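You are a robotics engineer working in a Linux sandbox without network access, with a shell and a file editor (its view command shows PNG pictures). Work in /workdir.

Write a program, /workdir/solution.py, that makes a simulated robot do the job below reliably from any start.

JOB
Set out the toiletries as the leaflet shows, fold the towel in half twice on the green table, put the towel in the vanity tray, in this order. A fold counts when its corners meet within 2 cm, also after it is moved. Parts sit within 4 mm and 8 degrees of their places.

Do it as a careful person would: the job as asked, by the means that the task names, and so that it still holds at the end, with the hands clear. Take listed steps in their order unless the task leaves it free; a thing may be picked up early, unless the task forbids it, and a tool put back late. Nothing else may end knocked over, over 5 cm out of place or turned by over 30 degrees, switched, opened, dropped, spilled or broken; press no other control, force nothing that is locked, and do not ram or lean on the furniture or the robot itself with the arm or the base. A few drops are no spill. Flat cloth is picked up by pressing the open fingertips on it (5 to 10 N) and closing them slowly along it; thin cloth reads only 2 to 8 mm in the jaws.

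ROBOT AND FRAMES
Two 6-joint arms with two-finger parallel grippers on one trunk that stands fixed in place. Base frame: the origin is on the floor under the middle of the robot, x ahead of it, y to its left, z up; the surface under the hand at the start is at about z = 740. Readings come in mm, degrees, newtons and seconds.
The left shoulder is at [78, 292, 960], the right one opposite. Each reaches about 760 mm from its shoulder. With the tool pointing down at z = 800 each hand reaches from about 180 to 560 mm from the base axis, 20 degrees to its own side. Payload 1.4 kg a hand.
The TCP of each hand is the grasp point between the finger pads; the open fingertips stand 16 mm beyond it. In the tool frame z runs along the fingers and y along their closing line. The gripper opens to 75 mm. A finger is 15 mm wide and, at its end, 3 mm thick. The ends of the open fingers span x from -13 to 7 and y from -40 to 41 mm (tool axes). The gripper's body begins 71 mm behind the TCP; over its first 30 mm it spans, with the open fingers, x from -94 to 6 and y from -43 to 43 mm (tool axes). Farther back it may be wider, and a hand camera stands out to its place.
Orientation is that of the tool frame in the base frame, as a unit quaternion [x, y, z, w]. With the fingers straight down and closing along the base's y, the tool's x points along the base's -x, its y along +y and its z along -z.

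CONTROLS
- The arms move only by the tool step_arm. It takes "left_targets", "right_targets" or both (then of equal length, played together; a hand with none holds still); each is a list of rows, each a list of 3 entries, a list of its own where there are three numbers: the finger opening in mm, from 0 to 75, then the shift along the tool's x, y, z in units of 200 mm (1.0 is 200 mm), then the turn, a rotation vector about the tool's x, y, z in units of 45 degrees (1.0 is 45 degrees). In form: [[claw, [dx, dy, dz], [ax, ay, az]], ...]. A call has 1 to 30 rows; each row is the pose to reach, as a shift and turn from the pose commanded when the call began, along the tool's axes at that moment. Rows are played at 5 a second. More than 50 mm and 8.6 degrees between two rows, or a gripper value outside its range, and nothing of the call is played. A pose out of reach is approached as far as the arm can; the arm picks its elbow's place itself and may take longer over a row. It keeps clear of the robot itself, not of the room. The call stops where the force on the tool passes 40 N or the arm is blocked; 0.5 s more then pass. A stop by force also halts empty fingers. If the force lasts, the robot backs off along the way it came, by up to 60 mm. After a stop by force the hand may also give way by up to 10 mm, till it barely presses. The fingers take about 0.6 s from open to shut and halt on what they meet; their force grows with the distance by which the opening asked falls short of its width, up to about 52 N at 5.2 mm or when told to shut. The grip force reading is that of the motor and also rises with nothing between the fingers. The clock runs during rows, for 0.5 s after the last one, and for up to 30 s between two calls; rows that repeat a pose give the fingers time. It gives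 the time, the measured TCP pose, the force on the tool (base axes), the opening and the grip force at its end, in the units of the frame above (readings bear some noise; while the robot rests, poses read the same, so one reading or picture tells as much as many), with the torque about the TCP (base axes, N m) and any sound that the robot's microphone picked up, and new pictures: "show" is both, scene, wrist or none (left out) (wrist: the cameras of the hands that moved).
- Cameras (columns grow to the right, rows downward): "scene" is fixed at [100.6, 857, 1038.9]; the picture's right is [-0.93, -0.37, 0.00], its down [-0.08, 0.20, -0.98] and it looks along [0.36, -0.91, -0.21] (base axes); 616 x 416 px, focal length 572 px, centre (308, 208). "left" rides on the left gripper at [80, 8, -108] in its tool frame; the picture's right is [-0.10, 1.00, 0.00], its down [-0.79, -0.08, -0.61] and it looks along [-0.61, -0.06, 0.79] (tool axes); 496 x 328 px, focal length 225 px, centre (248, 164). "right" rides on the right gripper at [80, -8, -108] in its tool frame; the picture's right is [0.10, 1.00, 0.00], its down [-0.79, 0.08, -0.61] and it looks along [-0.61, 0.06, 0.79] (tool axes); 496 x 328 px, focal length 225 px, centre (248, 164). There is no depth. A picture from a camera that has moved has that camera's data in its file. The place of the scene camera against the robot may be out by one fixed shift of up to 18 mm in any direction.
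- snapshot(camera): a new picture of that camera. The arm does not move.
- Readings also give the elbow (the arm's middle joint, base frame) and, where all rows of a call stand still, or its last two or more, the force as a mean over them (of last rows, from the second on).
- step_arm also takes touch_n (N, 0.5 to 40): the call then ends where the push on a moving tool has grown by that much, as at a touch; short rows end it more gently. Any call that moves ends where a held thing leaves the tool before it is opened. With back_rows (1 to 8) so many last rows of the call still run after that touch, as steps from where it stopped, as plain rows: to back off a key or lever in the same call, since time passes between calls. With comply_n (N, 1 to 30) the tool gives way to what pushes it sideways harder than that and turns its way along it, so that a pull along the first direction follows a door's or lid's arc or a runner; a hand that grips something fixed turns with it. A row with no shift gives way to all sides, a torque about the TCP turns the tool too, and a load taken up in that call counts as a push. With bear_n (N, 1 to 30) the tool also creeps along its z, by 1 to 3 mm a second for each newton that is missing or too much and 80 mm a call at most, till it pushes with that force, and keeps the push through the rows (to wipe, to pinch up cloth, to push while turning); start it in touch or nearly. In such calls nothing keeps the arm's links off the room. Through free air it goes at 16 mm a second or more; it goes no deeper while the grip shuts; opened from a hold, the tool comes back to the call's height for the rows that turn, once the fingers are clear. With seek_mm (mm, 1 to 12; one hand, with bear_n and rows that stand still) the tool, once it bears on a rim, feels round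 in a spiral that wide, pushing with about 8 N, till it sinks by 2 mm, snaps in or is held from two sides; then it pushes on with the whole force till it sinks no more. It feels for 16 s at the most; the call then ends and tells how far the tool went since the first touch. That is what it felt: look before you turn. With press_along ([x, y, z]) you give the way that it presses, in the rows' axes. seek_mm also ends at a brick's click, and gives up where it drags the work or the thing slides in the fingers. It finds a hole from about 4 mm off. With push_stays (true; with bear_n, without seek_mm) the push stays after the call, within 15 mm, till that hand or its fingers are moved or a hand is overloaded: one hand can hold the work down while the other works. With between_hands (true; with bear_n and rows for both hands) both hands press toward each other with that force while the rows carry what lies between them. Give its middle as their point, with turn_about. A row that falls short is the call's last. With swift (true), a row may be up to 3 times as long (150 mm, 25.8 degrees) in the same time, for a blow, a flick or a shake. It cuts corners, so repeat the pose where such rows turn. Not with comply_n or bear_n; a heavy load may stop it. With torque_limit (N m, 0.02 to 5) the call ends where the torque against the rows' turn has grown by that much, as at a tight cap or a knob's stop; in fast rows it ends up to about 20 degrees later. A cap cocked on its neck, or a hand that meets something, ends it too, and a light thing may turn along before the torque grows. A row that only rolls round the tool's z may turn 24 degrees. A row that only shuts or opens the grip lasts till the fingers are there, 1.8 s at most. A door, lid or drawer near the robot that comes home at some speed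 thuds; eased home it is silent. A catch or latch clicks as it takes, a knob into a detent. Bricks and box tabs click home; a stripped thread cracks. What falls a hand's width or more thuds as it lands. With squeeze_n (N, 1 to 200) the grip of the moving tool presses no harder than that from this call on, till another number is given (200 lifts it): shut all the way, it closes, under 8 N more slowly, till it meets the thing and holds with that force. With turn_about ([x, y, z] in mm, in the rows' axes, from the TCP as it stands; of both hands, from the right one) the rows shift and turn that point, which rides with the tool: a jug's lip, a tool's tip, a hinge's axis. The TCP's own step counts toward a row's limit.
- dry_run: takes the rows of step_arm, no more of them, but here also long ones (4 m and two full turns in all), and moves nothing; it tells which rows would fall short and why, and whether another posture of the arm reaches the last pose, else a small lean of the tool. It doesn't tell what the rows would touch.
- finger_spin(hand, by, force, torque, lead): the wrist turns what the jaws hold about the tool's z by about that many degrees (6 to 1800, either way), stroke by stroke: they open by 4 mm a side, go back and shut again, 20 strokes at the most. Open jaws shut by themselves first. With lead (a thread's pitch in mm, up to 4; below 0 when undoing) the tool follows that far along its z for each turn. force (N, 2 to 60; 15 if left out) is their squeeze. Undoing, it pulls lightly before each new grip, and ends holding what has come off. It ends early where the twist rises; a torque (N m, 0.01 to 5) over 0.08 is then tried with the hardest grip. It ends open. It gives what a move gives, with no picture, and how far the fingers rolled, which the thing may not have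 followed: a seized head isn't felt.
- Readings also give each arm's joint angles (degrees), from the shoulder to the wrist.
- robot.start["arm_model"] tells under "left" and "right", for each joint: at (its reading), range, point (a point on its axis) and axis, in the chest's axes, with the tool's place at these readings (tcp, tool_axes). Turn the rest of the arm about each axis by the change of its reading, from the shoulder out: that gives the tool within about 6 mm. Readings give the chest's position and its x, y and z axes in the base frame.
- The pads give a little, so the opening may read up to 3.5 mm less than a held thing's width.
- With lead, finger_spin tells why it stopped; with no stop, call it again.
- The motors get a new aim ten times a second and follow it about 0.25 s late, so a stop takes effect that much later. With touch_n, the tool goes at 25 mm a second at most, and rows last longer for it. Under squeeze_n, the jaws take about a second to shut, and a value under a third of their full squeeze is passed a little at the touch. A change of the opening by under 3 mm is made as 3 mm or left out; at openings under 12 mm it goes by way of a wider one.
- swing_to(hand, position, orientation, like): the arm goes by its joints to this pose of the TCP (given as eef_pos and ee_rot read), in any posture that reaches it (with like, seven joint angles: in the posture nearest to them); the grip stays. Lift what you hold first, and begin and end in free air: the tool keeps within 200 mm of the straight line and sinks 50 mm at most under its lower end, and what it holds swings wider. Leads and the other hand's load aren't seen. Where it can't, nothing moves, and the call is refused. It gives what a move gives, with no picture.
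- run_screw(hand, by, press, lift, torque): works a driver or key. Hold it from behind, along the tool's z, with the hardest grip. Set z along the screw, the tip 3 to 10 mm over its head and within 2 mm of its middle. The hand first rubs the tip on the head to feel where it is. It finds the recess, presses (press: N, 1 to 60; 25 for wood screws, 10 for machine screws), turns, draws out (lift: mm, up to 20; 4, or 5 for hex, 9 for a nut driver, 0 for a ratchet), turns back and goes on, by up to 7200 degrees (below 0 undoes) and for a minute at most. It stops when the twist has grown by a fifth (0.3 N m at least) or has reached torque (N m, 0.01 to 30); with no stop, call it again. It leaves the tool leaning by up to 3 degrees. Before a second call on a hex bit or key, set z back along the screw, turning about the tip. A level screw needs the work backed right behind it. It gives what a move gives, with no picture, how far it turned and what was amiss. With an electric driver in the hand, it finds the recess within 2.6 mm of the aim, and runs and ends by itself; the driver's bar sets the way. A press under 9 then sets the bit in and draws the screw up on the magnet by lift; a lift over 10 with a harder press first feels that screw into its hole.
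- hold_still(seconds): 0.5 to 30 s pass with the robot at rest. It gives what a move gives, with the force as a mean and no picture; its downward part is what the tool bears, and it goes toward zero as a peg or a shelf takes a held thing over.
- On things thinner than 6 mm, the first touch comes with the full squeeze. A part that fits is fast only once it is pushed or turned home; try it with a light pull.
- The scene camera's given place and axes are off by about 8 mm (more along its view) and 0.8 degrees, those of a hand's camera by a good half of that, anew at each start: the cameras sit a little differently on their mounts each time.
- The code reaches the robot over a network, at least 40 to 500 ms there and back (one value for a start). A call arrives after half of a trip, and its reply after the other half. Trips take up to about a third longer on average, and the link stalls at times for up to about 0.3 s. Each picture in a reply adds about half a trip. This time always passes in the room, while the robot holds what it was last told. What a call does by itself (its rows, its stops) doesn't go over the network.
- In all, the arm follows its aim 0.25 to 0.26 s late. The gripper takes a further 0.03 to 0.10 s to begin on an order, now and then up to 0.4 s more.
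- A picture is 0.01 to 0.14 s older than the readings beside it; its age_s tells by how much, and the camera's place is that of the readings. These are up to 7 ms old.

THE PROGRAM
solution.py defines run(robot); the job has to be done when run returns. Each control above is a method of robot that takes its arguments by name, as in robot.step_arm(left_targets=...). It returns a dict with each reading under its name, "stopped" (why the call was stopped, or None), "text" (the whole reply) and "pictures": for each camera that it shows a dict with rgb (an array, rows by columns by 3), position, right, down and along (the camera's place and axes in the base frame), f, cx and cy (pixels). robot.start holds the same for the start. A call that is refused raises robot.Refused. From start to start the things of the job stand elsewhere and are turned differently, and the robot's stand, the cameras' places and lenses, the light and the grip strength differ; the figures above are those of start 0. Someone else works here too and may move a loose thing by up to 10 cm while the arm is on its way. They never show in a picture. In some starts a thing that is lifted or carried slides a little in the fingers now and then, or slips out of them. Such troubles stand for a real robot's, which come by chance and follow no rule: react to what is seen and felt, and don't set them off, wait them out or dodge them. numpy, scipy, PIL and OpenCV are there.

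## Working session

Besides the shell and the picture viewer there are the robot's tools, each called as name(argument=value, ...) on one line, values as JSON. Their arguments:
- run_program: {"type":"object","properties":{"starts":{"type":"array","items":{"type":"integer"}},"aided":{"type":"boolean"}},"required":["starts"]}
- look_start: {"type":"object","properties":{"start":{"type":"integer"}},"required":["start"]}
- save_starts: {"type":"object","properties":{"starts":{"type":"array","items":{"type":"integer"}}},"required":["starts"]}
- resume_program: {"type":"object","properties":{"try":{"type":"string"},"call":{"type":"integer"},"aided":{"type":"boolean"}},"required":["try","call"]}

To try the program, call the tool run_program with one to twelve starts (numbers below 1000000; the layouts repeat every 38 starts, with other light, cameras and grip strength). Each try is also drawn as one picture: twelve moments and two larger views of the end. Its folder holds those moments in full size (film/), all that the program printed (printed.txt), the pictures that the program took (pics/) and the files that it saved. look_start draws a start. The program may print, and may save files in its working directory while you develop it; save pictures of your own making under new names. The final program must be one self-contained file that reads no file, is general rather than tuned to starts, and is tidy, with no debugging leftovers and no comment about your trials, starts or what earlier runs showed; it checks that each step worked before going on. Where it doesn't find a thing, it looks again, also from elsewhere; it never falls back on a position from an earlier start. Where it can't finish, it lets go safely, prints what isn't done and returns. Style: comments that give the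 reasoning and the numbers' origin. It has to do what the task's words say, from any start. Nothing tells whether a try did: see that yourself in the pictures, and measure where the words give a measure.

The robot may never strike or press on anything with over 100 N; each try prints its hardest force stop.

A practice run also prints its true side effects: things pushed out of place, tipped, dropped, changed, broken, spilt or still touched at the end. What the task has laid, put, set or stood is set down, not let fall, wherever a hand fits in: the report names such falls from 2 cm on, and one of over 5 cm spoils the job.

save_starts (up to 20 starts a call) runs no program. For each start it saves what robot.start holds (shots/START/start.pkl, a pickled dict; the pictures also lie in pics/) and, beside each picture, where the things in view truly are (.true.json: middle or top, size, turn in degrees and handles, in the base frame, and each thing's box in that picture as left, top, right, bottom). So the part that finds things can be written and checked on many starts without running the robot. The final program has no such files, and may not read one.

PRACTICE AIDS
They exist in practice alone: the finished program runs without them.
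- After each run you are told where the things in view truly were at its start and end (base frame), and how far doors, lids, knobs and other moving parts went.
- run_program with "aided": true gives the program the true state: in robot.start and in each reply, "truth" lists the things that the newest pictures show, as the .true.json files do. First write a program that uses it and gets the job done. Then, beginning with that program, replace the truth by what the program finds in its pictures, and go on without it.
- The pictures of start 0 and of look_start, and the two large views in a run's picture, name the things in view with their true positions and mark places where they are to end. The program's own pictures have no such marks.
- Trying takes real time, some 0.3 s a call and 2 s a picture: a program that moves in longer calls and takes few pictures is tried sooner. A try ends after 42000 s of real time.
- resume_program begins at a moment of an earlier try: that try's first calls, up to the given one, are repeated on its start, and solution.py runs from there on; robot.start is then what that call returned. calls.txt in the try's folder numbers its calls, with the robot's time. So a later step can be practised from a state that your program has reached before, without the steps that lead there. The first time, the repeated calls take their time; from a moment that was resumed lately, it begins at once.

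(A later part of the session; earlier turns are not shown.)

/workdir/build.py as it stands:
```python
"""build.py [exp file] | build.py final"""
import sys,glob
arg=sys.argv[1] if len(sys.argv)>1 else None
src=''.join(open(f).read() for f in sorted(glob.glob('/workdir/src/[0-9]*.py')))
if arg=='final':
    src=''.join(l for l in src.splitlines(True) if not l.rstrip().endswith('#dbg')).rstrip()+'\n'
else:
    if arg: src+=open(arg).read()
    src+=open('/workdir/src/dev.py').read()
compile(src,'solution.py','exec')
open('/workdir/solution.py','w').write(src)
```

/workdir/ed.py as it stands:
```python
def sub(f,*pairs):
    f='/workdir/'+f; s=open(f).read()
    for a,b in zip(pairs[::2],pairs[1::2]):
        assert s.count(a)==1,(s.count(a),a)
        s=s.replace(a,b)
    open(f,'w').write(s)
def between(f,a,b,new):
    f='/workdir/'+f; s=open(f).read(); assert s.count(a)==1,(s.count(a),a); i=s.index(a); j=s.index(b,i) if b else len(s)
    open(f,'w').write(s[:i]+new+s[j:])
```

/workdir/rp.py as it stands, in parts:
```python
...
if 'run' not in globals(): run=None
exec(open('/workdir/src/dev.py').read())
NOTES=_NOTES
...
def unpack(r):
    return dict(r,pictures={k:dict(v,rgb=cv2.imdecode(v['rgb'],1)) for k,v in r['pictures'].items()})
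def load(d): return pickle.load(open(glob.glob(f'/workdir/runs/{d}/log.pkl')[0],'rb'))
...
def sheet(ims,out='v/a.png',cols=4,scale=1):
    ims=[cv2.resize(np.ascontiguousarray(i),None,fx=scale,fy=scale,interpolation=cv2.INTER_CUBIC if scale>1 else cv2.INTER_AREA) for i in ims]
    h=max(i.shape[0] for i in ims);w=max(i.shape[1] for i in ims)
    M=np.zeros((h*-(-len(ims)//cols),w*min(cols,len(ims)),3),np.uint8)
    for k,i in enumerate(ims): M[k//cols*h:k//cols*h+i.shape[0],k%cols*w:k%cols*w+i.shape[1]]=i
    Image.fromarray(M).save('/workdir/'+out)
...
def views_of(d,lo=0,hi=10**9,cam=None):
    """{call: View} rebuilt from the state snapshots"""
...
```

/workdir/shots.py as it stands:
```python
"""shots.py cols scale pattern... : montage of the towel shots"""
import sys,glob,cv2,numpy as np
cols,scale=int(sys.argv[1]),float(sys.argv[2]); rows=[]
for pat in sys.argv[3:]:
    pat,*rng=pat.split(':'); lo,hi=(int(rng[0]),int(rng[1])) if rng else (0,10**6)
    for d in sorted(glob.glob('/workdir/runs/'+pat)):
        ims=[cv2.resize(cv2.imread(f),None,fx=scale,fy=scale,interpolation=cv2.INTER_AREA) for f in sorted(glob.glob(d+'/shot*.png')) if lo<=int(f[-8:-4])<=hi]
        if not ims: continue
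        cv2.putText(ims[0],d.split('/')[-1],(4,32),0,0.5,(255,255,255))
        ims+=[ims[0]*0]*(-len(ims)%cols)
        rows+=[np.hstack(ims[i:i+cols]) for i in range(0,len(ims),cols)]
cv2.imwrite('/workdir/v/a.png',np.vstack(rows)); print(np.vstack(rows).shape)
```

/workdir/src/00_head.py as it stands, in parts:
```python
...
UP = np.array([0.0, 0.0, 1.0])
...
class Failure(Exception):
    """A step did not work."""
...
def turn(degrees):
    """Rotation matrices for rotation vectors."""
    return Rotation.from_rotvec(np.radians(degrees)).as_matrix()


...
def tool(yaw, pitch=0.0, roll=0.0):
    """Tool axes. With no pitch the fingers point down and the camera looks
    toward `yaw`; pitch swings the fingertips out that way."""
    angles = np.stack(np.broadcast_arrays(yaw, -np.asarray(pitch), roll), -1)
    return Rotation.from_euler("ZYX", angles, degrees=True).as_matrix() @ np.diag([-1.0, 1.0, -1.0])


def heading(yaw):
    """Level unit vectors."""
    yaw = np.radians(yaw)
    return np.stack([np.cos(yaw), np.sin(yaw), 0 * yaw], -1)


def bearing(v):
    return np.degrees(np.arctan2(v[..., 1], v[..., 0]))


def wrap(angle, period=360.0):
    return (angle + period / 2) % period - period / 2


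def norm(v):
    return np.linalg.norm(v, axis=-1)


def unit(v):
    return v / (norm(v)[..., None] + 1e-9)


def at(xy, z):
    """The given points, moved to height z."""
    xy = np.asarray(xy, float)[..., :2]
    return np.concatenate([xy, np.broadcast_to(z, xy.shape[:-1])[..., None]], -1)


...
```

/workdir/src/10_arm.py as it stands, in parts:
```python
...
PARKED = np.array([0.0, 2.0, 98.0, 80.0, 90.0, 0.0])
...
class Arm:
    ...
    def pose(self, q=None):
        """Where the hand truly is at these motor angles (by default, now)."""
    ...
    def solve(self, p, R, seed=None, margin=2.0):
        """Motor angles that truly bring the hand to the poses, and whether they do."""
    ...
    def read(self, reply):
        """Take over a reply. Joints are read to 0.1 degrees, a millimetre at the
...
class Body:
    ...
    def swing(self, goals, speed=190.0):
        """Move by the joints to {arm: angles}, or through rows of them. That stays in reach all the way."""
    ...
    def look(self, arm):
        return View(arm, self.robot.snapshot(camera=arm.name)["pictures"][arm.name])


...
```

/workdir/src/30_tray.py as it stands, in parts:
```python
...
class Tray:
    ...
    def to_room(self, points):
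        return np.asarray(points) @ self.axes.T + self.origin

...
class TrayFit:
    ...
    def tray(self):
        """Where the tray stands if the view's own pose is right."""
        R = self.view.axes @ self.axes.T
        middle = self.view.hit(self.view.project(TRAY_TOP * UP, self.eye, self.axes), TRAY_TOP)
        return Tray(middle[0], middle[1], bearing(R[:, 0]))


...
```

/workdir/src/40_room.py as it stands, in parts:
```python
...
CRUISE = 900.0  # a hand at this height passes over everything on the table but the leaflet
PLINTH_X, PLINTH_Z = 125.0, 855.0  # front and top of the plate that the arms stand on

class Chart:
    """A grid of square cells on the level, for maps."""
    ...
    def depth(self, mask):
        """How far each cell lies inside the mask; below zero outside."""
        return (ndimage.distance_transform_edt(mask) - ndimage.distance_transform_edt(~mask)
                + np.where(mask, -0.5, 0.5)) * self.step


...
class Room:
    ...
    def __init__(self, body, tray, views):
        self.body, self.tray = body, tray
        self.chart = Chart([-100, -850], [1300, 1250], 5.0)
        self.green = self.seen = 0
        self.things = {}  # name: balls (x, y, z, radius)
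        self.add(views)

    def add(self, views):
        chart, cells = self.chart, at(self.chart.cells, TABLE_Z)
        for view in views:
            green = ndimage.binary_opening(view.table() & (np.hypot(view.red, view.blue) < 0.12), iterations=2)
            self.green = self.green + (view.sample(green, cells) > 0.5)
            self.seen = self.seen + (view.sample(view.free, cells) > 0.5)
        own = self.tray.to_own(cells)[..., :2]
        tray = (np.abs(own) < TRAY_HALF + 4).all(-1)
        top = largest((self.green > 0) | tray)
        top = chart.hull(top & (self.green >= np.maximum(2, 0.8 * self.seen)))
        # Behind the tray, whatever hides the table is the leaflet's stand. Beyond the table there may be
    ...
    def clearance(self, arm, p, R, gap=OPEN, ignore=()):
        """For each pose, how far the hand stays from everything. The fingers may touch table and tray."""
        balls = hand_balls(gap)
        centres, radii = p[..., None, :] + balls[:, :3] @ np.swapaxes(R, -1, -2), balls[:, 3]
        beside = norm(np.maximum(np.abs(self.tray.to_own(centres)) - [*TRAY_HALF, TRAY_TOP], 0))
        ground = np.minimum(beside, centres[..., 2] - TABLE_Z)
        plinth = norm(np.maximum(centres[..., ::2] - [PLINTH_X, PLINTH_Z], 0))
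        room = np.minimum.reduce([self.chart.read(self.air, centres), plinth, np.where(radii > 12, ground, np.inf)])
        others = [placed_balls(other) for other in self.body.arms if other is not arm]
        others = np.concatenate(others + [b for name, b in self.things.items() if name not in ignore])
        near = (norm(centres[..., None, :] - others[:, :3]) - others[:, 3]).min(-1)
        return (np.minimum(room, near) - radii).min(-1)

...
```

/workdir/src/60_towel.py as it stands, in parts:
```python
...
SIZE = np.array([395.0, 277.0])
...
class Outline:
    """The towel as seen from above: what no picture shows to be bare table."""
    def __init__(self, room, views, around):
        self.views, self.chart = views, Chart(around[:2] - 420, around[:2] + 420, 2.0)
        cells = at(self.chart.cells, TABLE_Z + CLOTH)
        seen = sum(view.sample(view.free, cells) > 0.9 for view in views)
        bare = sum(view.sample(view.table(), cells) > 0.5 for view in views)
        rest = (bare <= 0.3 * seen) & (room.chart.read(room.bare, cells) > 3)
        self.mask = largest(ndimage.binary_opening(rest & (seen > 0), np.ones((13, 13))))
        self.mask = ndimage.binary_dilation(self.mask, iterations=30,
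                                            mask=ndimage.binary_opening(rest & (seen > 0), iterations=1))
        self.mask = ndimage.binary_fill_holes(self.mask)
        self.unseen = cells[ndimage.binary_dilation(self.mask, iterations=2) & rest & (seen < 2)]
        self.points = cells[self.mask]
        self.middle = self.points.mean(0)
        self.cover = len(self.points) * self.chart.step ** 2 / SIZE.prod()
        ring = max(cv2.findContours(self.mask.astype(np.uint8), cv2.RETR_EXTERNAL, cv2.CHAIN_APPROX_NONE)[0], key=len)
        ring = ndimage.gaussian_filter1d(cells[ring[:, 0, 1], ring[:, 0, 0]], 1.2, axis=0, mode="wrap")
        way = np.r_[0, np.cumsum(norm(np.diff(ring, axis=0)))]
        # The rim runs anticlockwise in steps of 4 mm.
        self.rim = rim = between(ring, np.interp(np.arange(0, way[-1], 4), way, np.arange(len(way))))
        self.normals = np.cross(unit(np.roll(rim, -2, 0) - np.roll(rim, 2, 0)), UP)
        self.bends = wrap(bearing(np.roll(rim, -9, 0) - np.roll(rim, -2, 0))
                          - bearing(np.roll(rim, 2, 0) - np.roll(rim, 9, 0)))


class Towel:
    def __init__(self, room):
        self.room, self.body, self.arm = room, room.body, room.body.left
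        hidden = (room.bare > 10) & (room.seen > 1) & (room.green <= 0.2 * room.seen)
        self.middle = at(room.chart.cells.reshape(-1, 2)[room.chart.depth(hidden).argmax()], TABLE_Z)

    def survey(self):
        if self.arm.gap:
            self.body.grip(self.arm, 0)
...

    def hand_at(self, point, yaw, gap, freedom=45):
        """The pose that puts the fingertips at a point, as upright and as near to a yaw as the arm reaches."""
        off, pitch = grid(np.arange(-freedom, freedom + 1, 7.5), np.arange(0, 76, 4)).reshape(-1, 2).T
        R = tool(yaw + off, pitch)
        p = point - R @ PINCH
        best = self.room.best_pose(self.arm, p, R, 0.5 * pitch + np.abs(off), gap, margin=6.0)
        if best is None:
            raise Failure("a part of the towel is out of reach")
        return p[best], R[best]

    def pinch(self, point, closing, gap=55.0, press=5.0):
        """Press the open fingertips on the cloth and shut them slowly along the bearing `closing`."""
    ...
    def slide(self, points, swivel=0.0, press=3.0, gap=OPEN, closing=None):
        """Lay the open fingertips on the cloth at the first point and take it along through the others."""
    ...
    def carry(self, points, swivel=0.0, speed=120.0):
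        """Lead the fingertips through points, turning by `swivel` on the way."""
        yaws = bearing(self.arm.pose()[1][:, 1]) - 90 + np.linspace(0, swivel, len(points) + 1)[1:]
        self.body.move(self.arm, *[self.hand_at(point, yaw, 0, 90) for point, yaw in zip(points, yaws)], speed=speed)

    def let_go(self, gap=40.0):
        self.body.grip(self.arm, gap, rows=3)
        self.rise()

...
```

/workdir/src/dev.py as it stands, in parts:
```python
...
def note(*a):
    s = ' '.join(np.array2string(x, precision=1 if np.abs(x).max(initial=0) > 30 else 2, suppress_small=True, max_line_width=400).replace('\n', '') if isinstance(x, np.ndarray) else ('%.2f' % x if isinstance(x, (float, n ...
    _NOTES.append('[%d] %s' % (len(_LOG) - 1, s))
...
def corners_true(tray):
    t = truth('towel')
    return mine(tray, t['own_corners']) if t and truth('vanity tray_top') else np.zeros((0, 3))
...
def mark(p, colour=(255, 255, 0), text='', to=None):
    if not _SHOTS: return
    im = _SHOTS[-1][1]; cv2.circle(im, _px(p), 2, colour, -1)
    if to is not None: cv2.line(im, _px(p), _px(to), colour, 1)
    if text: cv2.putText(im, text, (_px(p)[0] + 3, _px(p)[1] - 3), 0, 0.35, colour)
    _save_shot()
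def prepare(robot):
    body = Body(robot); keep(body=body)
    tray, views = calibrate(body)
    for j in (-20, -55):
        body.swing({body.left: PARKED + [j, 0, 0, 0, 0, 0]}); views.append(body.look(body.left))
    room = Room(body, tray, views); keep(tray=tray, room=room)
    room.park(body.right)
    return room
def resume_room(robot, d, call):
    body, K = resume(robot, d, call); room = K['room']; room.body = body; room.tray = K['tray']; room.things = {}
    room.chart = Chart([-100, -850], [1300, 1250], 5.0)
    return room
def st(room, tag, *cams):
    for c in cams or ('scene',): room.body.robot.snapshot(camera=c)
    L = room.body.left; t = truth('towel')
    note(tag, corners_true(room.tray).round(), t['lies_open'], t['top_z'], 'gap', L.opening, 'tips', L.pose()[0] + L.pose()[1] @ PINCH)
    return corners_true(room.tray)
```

run_program(starts=[1,6,20,31,34], aided=true)

```text
start 1: the program ran to its end; ended at 270 s after 149 calls; force stops 0; side effects: none; picture: runs/015_start1/film.png
truly, at the start (base frame, mm): lotion bottle middle [430.0, 69.0, 779.0], turned 90.0 degrees; mouthwash bottle middle [443.0, -75.0, 779.0], turned 164.0 degrees; bath gel bottle middle [449.0, -278.0, 779.0], turned 85.0 degrees; dental kit middle [400.0, -146.0, 785.0], turned -89.0 degrees; wrapped soap middle [544.0, -404.0, 750.0], turned -158.0 degrees; towel middle [536.0, 372.0, 762.0], its own corners [[544.0, 408.0, 743.0], [600.0, 292.0, 743.0], [539.0, 264.0, 770.0], [454.0, 470.0, 743.0]], 30% lying open; green table top [730.0, 170.0, 740.0], turned -90.0 degrees; vanity tray top [620.0, -91.0, 746.0], turned -90.0 degrees; vanity tray middle [620.0, -125.0, 752.0], turned -90.0 degrees
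truly, at the end (base frame, mm): lotion bottle middle [430.0, 69.0, 779.0], turned 90.0 degrees; mouthwash bottle middle [443.0, -75.0, 779.0], turned 164.0 degrees; bath gel bottle middle [449.0, -278.0, 779.0], turned 85.0 degrees; dental kit middle [400.0, -146.0, 785.0], turned -89.0 degrees; wrapped soap middle [544.0, -404.0, 750.0], turned -158.0 degrees; towel middle [587.0, 353.0, 751.0], its own corners [[606.0, 489.0, 747.0], [680.0, 440.0, 743.0], [751.0, 251.0, 743.0], [438.0, 335.0, 743.0]], 52% lying open; green table top [730.0, 170.0, 740.0], turned -90.0 degrees; vanity tray top [620.0, -91.0, 746.0], turned -90.0 degrees

start 6: the program ran to its end; ended at 244 s after 149 calls; force stops 0; side effects: none; picture: runs/015_start6/film.png
truly, at the start (base frame, mm): lotion bottle middle [419.0, 54.0, 779.0], turned 118.0 degrees; mouthwash bottle middle [395.0, -52.0, 779.0], turned 39.0 degrees; bath gel bottle middle [389.0, -157.0, 779.0], turned 139.0 degrees; dental kit middle [361.0, -311.0, 785.0], turned 155.0 degrees; wrapped soap middle [481.0, -402.0, 750.0], turned -109.0 degrees; towel middle [566.0, 309.0, 762.0], its own corners [[571.0, 336.0, 743.0], [628.0, 226.0, 743.0], [555.0, 202.0, 773.0], [486.0, 399.0, 743.0]], 28% lying open; green table top [680.0, 120.0, 740.0], turned -90.0 degrees; vanity tray top [570.0, -141.0, 746.0], turned -90.0 degrees; vanity tray middle [570.0, -175.0, 752.0], turned -90.0 degrees
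truly, at the end (base frame, mm): lotion bottle middle [419.0, 54.0, 779.0], turned 118.0 degrees; mouthwash bottle middle [395.0, -52.0, 779.0], turned 39.0 degrees; bath gel bottle middle [389.0, -157.0, 779.0], turned 139.0 degrees; dental kit middle [361.0, -311.0, 785.0], turned 155.0 degrees; wrapped soap middle [481.0, -402.0, 750.0], turned -109.0 degrees; towel middle [558.0, 360.0, 748.0], its own corners [[558.0, 569.0, 747.0], [748.0, 375.0, 743.0], [588.0, 153.0, 743.0], [373.0, 368.0, 743.0]], 72% lying open; green table top [680.0, 120.0, 740.0], turned -90.0 degrees; vanity tray top [570.0, -141.0, 746.0], turned -90.0 degrees; vanity tray middle [570.0, -175.0, 752.0], turned -90.0 degrees

start 20: the program ran to its end; ended at 261 s after 142 calls; force stops 0; side effects: none; picture: runs/015_start20/film.png
truly, at the start (base frame, mm): lotion bottle middle [345.0, -52.0, 779.0], turned -56.0 degrees; mouthwash bottle middle [310.0, -337.0, 779.0], turned -49.0 degrees; bath gel bottle middle [333.0, -175.0, 779.0], turned 53.0 degrees; dental kit middle [319.0, -260.0, 785.0], turned 114.0 degrees; wrapped soap middle [366.0, -526.0, 750.0], turned -54.0 degrees; towel middle [447.0, 196.0, 763.0], its own corners [[444.0, 230.0, 743.0], [530.0, 156.0, 743.0], [480.0, 97.0, 760.0], [348.0, 262.0, 743.0]], 28% lying open; green table top [630.0, 20.0, 740.0], turned -90.0 degrees; vanity tray top [520.0, -241.0, 746.0], turned -90.0 degrees; vanity tray middle [520.0, -275.0, 752.0], turned -90.0 degrees
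truly, at the end (base frame, mm): lotion bottle middle [345.0, -52.0, 779.0], turned -56.0 degrees; mouthwash bottle middle [310.0, -337.0, 779.0], turned -49.0 degrees; bath gel bottle middle [333.0, -175.0, 779.0], turned 53.0 degrees; dental kit middle [319.0, -260.0, 785.0], turned 114.0 degrees; wrapped soap middle [366.0, -526.0, 750.0], turned -54.0 degrees; towel middle [487.0, 270.0, 748.0], its own corners [[571.0, 349.0, 743.0], [618.0, 125.0, 748.0], [350.0, 102.0, 743.0], [382.0, 387.0, 743.0]], 70% lying open; green table top [630.0, 20.0, 740.0], turned -90.0 degrees; vanity tray top [520.0, -241.0, 746.0], turned -90.0 degrees; vanity tray middle [520.0, -275.0, 752.0], turned -90.0 degrees

start 31: the program ran to its end; ended at 258 s after 143 calls; force stops 0; side effects: none; picture: runs/015_start31/film.png
truly, at the start (base frame, mm): lotion bottle middle [517.0, 27.0, 779.0], turned -21.0 degrees; mouthwash bottle middle [542.0, -401.0, 779.0], turned 62.0 degrees; bath gel bottle middle [430.0, 26.0, 779.0], turned -117.0 degrees; dental kit middle [383.0, -159.0, 785.0], turned 17.0 degrees; wrapped soap middle [356.0, -293.0, 750.0], turned 91.0 degrees; towel middle [517.0, 338.0, 760.0], its own corners [[536.0, 377.0, 743.0], [560.0, 254.0, 744.0], [473.0, 218.0, 743.0], [468.0, 454.0, 743.0]], 32% lying open; green table top [680.0, 120.0, 740.0], turned -90.0 degrees; vanity tray top [570.0, -141.0, 746.0], turned -90.0 degrees; vanity tray middle [570.0, -175.0, 752.0], turned -90.0 degrees
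truly, at the end (base frame, mm): lotion bottle middle [517.0, 27.0, 779.0], turned -21.0 degrees; mouthwash bottle middle [542.0, -401.0, 779.0], turned 62.0 degrees; bath gel bottle middle [430.0, 26.0, 779.0], turned -117.0 degrees; dental kit middle [383.0, -159.0, 785.0], turned 17.0 degrees; wrapped soap middle [356.0, -293.0, 750.0], turned 91.0 degrees; towel middle [550.0, 362.0, 750.0], its own corners [[672.0, 401.0, 743.0], [641.0, 263.0, 743.0], [400.0, 233.0, 743.0], [482.0, 547.0, 743.0]], 61% lying open; green table top [680.0, 120.0, 740.0], turned -90.0 degrees; vanity tray top [570.0, -141.0, 746.0], turned -90.0 degrees; vanity tray middle [570.0, -175.0, 752.0], turned -90.0 degrees

start 34: the program ran to its end; ended at 80 s after 50 calls; force stops 0; side effects: none; picture: runs/015_start34/film.png
truly, at the start (base frame, mm): lotion bottle middle [498.0, 31.0, 779.0], turned -170.0 degrees; mouthwash bottle middle [346.0, 171.0, 779.0], turned -61.0 degrees; bath gel bottle middle [416.0, 131.0, 779.0], turned 146.0 degrees; dental kit middle [448.0, 84.0, 785.0], turned 20.0 degrees; wrapped soap middle [630.0, -22.0, 750.0], turned -7.0 degrees; towel middle [227.0, 544.0, 760.0], its own corners [[207.0, 569.0, 743.0], [317.0, 527.0, 743.0], [287.0, 434.0, 745.0], [108.0, 564.0, 743.0]], 31% lying open; green table top [431.0, 530.0, 740.0], turned -45.0 degrees; vanity tray top [538.0, 268.0, 746.0], turned -45.0 degrees; vanity tray middle [562.0, 244.0, 752.0], turned -45.0 degrees; leaflet middle [693.0, 540.0, 873.0], turned -50.0 degrees
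truly, at the end (base frame, mm): lotion bottle middle [498.0, 31.0, 779.0], turned -170.0 degrees; mouthwash bottle middle [346.0, 171.0, 779.0], turned -61.0 degrees; bath gel bottle middle [416.0, 131.0, 779.0], turned 146.0 degrees; dental kit middle [448.0, 84.0, 785.0], turned 20.0 degrees; wrapped soap middle [630.0, -22.0, 750.0], turned -7.0 degrees; towel middle [227.0, 544.0, 760.0], its own corners [[207.0, 569.0, 743.0], [317.0, 527.0, 743.0], [287.0, 434.0, 745.0], [108.0, 564.0, 743.0]], 31% lying open; green table top [431.0, 530.0, 740.0], turned -45.0 degrees; vanity tray top [538.0, 268.0, 746.0], turned -45.0 degrees
ap(closing + 90 - outward, 180), gap, 90)
           ~~~~~~~~~~~~^^^^^^^^^^^^^^^^^^^^^^^^^^^^^^^^^^^^^^^^^^^^^^^^^^^^^^^^^^^^^^^^^^^^^^^^^^^^^^
  File "solution.py", line 901, in hand_at
    raise Failure("a part of the towel is out of reach")
<run_path>.Failure: a part of the towel is out of reach
```

```bash
cd /workdir; for s in 1 20; do grep -h "slid\|real\|STOP\|unreach" runs/015_start$s/notes.txt | cut -c1-150; done; python3 shots.py 4 0.7 '015_*'
```

```text
[79] slid [591.9 364.7 745. ] tips [578.1 356.  747.6] [-10.7  -3.3   5.9] -0.19
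[94] slid [570.7 344.  745. ] tips [579.1 348.9 748.8] [4.5 1.1 3.8] 79.62
[109] slid [591.9 484.7 745. ] tips [594.2 477.3 745.5] [ 1.9 -0.9  3.1] -0.64
[124] slid [592.  284.7 745. ] tips [592.8 299.1 746.8] [-0.9  2.   3.7] 0.57
[137] slid [591.9 364.7 745. ] tips [585.4 364.1 747.5] [ 5.1 -1.  10.2] -79.12
[149] real 330.94 cpu 7.73
[76] slid [501.  271.3 745. ] tips [497.9 265.7 741.7] [-7.  -1.5  3.9] -0.25
[87] slid [494.8 241.5 745. ] tips [494.  241.5 741.7] [4.1 0.  3.4] 79.54
[100] slid [501.4 391.3 745. ] tips [498.3 388.3 743.1] [-5.9 -2.5  0.9] -0.12
[115] slid [500.7 191.3 745. ] tips [497.4 198.5 742.6] [-6.1  3.2  3.1] 0.00
[130] slid [501.  271.3 745. ] tips [487.5 271.2 742. ] [ 0.6 -0.8  4.8] -79.09
[142] real 352.43 cpu 6.37
(1890, 1372, 3)
```

View /workdir/v/a.png

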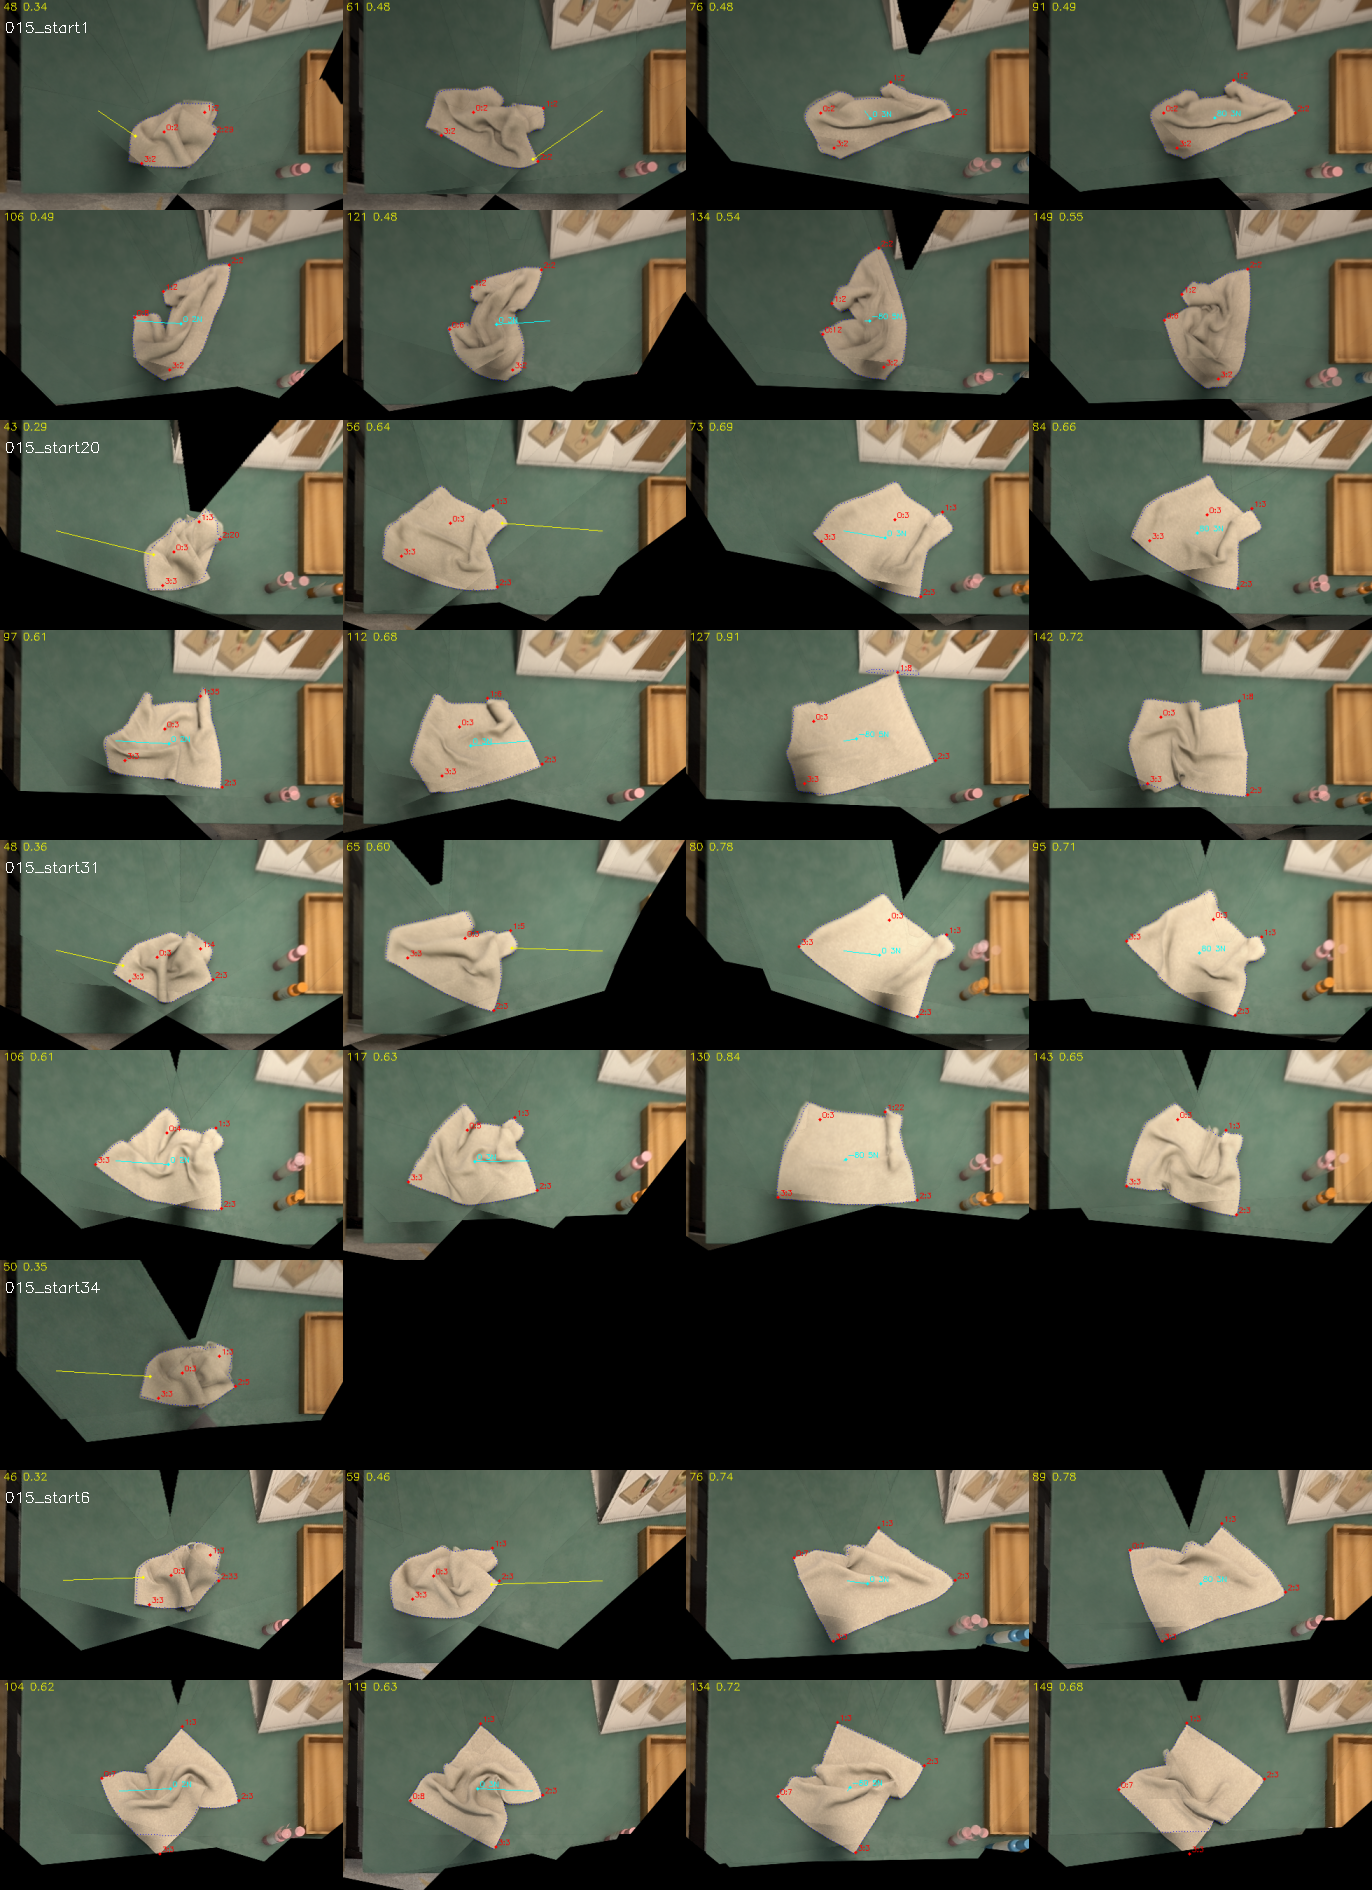

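```bash
cd /workdir && grep -A12 Traceback runs/015_start34/notes.txt | head -5; python3 - <<'EOF'
from rp import *
d='015_start34'
class Rb: start=unpack(load(d)[49][2])
room=resume_room(Rb,d,49)
T=Towel(room); g=room.tray.to_room([-20,570,743.]); print(g, room.chart.read(room.air,g))
a=room.body.left
for yaw in (45,60,75,90):
    R=tool(yaw,0); print(room.clearance(a,g+[0,0,16],R,55), a.solve(g+[0,0,16],R))
im=np.dstack([(room.air>0)*90,np.clip(room.green/np.maximum(room.seen,1)*200,0,255),(room.bare>0)*150]).astype(np.uint8)
sheet([im[::-1,::-1]],scale=1.5)
EOF
```

```text
[50] Traceback (most recent call last):
  File "solution.py", line 1003, in run
    try: _run(_Logged(robot))
         ~~~~^^^^^^^^^^^^^^^^
  File "solution.py", line 961, in run
[138.55 633.97 743.  ] 201.68819
-16.0 (array([-71.88,  39.85, 104.43,  36.67,  89.54, -27.06]), np.True_)
-21.236333756116608 (array([-73.49,  40.52, 103.18,  37.24,  89.54, -13.67]), np.True_)
-22.0 (array([-75.18,  40.75, 102.75,  37.44,  89.54,  -0.36]), np.True_)
-22.0 (array([-76.87,  40.53, 103.16,  37.25,  89.54,  12.95]), np.True_)
```

View /workdir/v/a.png

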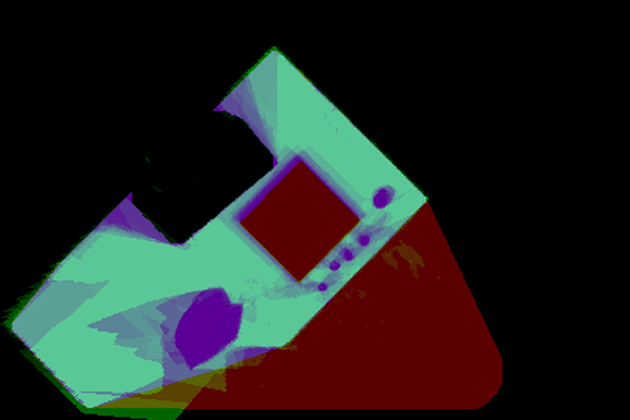

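```bash
cd /workdir && python3 - <<'EOF'
from ed import *
sub('src/40_room.py','PLINTH_X, PLINTH_Z = 125.0, 855.0  # front and top of the plate that the arms stand on','PLINTH = np.array([125.0, 390.0, 855.0])  # upper front corner of the plate that the arms stand on',
'plinth = norm(np.maximum(centres[..., ::2] - [PLINTH_X, PLINTH_Z], 0))','plinth = norm(np.maximum(np.maximum(centres, centres * [1, -1, 1]) - PLINTH, 0))',
'Chart([-100, -850], [1300, 1250], 5.0)','Chart([-400, -850], [1300, 1300], 5.0)',
'''        self.add(views)

''','''        self.add(views)
        for arm in body.arms:  # look on toward the table's ends, as far as the way is known to be free
            for swung in (-20, -45, -70, -95):
                q = PARKED + [swung, 0, 0, 0, 0, 0]
                p, R = arm.pose(q)
                if self.clearance(arm, p, R) < 20 or self.chart.read(self.table, p - 250 * R[:, 0]) < 0:
                    break
                body.swing({arm: q})
                views.append(body.look(arm))
                self.add(views[-1:])

''')
sub('src/dev.py','Chart([-100, -850], [1300, 1250], 5.0)','Chart([-400, -850], [1300, 1300], 5.0)','''    for j in (-20, -55):
        body.swing({body.left: PARKED + [j, 0, 0, 0, 0, 0]}); views.append(body.look(body.left))
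''','')
sub('src/60_towel.py','''class Towel:''','''    def frame(self, size):
        """The rectangle of this size that holds the outline and shares most edge with it: corners, anticlockwise
        and starting with a long side."""
        shifts, best = np.arange(-120, 121, 2.0), []
        for yaw in np.arange(0, 180, 1.5):
            axes = turn(yaw * UP)[:, :2]
            own = ((self.rim - self.middle) @ axes)[..., None] - shifts
            out = np.abs(own) - size[:, None] / 2
            facing = np.sign(own) * (self.normals @ axes)[..., None] > 0.96
            score = (facing / (1 + (out / 6) ** 2) - np.clip(out - 6, 0, 20) / 10).sum(0) - 0.1 * np.abs(shifts)
            best.append((score.max(1).sum(), yaw, *shifts[score.argmax(1)]))
        _, yaw, *shift = max(best)
        return self.middle + (shift + size / 2 * [[-1, -1], [1, -1], [1, 1], [-1, 1]]) @ turn(yaw * UP)[:, :2].T


class Towel:''','''np.roll(rim, 9, 0)))

''','''np.roll(rim, 9, 0)))
''',
'''    def hand_at(self''','''    def misplacement(self, corners):
        """How badly rectangles lie: off the bare table, or where the arm works poorly."""
        middle = corners.mean(-2, keepdims=True)
        marks = np.concatenate([corners, (corners + np.roll(corners, 1, -2)) / 2], -2)
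        bare, radius = self.room.chart.read(self.room.bare, marks), norm((marks - self.arm.base)[..., :2])
        cost = (np.maximum(30 - bare, 0) ** 2 / 80 + np.maximum(radius - 560, 0) ** 2 / 1200
                + np.maximum(260 - radius, 0) ** 2 / 300).sum(-1)
        askew = wrap(bearing(corners[..., 1, :] - corners[..., 0, :]) - bearing(middle[..., 0, :] - self.arm.base) - 90, 180)
        return cost + askew ** 2 / 150

    def best_stroke(self, outline, corners, tired):
        """The straight stroke (from, to) that promises to open most of what the outline lacks of its frame."""
        ways, middle = heading(np.arange(0, 360, 15.0)), outline.middle
        lack = np.maximum((corners @ ways.T).max(0) - (outline.rim @ ways.T).max(0) - 6, 0)
        ends = (outline.rim @ ways.T).argmax(0)
        sharp = ndimage.maximum_filter1d(outline.bends, 5, mode="wrap")[ends] > 75
        inner = outline.points[outline.chart.depth(outline.mask)[outline.mask] > 20]
        inner = inner[self.within_reach(inner)]
        ahead, aside = (inner - middle) @ ways.T, (inner - middle) @ np.cross(ways, UP).T
        which = np.tile(np.repeat(np.arange(len(ways)), 5), 2)
        start = inner[np.repeat(np.r_[ahead.argmax(0), (ahead - np.abs(aside)).argmax(0)], 5)]
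        way = heading(bearing(start - middle) + np.tile([-50, -25, 0, 25, 50], 2 * len(ways)))
        pushed = np.maximum((outline.rim @ way.T).max(0) - (start * way).sum(1) - 50, 0)
        centre, turned, unrolled = np.tile(middle, (len(start), 1)), np.zeros(len(start)), 0.0
        best = (-np.inf, None, None)
        for length in np.arange(20, 341, 20.0):
            # A sheet dragged at one point turns as a body would whose radius of gyration is 130 mm.
            lever = start + (length - 10) * way - centre
            spin = np.cross(lever, 20 * way) / (130 ** 2 + norm(lever)[:, None] ** 2)
            shift = 20 * way - np.cross(spin, lever)
            centre, turned = centre + shift, turned + np.degrees(spin[:, 2])
            # What is tucked under at the trailing side sticks to the table and unrolls at half the speed.
            outward = heading(bearing(ways) + turned[:, None])
            moves = shift[:, None] + np.cross(spin[:, None], 180 * outward)
            back = -(moves * outward).sum(2)
            unrolled = unrolled + back / 2 * (back > 0.8 * norm(moves))
            gain = np.minimum(lack, np.maximum(unrolled - 15, 0)).sum(1) / 4
            gain += np.minimum(lack[which], length / 2) * np.where(sharp[which], 1.0, 0.2) * (pushed < 20)
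            gain *= np.prod([1 - 0.7 * np.maximum(way @ old, 0) ** 8 for old in tired] or [1], 0)
            after = centre[:, None] + (corners - middle) @ turn(turned[:, None] * UP).transpose(0, 2, 1)
            worth = gain - 0.5 * self.misplacement(after) - 0.2 * pushed - 0.02 * length
            worth[~self.within_reach(start + length * way)] = -np.inf
            i = worth.argmax()
            if worth[i] > best[0]:
                best = worth[i], start[i], start[i] + length * way[i]
                why = gain[i], self.misplacement(corners), self.misplacement(after)[i], pushed[i], turned[i]  #dbg
        note("stroke", np.array(why), "lack", lack.max())  #dbg
        return best[0] + 0.5 * self.misplacement(corners), best[1], best[2]

    def within_reach(self, points):
        radius = norm((points - self.arm.base)[..., :2])
        return (radius > 210) & (radius < 630) & (self.room.chart.read(self.room.bare, points) > 30)

    def spread(self):
        tired, before = [], 0.0
        for _ in range(14):
            outline = self.survey()
            corners = outline.frame(SIZE)
            for a, b in zip(corners, np.roll(corners, 1, 0)): mark(a, (255, 255, 255), to=b)  #dbg
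            flat = norm(corners[:, None] - outline.rim).min(1).max() < 16 and outline.cover > 0.93
            tired = tired[-3:] if outline.cover < before + 0.03 else []
            worth, start, end = self.best_stroke(outline, corners, tired)
            if flat and worth < 4:
                return outline, corners
            mark(start, (0, 255, 255), "%.0f" % worth, to=end)  #dbg
            self.stroke(start, end)
            tired, before = tired + [unit(end - start)], outline.cover
            self.middle = corners.mean(0) + 0.7 * (end - start)
        raise Failure("the towel could not be spread out")

    def stroke(self, start, end):
        self.slide(np.linspace(start, end, 3), press=2.0, gap=26.0)

    def hand_at(self''')
EOF
cat > exp/e9.py <<'EOF'
def run(robot):
    import os
    S = int(os.getcwd().split('start')[-1])
    room = prepare(robot); T = Towel(room); tray = room.tray
    def drag(g, e):
        if T.pinch(g, bearing(e - g)):
            try: T.carry([at(g, 760), at(e, 760), at(e, 750)])
            except Slipped: pass
        T.let_go()
    if S >= 38: T.stroke = drag
    o, F = T.spread()
    note('sides', norm(corners_true(tray) - np.roll(corners_true(tray), 1, 0)))
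    a, b = (F[0] + F[3]) / 2, (F[1] + F[2]) / 2
    if a[1] < b[1]: a, b = b, a
    d = unit(b - a); along = S % 2
    g = a + (18 if along else 8) * d
    T.pinch(g, bearing(d) + 90 * along)
    g = at(g, 748); e = at(b - 18 * d, 755)
    st(room, 'held', 'left', 'scene')
    for h in (170, 100):
        path = [g + t * (e - g) + UP * h * min(1, 1.15 * (1 - abs(2 * t - 1))) for t in np.linspace(0, 1, 9)]
        for i in (1, 3, 5, 7):
            T.carry(path[i:i + 2]); st(room, 'h %d %d' % (h, i), *(('left', 'scene') if i == 7 else ()))
        if h == 170:
            T.carry(path[-2::-1] + [g - 20 * d]); st(room, 'back')
    T.let_go(); T.middle = b - 100 * d; T.survey()
EOF
python3 build.py exp/e9.py; cat > t1.py <<'EOF'
from rp import *
import time
d='015_start31'
class Rb: start=unpack(load(d)[49][2])
room=resume_room(Rb,d,49); T=Towel(room)
for lo,hi in ((44,48),(56,65),(72,80),(122,130)):
    V=list(views_of(d,lo,hi).values()); t=time.time(); o=Outline(room,V,T.middle); F=o.frame(SIZE); print(o.cover,o.bends.sum()/11,T.best_stroke(o,F,[]),time.time()-t)
print(NOTES)
EOF
python3 t1.py
```

```text
0.11629118493807979 360.0 (np.float64(313.35878331420815), array([433., 385., 745.]), array([400.05,  46.6 , 745.  ])) 0.09261608123779297
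0.49612941552803547 360.0 (np.float64(133.4788921549302), array([573., 385., 745.]), array([427.9 ,  77.52, 745.  ])) 0.1379070281982422
0.10634739295343418 359.99999999999994 (np.float64(441.77500514155713), array([481., 385., 745.]), array([314.67,  88.46, 745.  ])) 0.10593247413635254
0.2857743453822602 360.0 (np.float64(212.68723421707233), array([441., 385., 745.]), array([364.54,  94.91, 745.  ])) 0.10602092742919922
['[49] stroke [331.7  66.3  89.4   0.   31.1] lack 243.38', '[49] stroke [127.9  64.2  29.1  25.8 -34. ] lack 196.76', '[49] stroke [337.7 393.  171.2   0.   15.8] lack 246.68', '[49] stroke [224.6  64.8  76.5   0.   15.9] lack 234.56']
```

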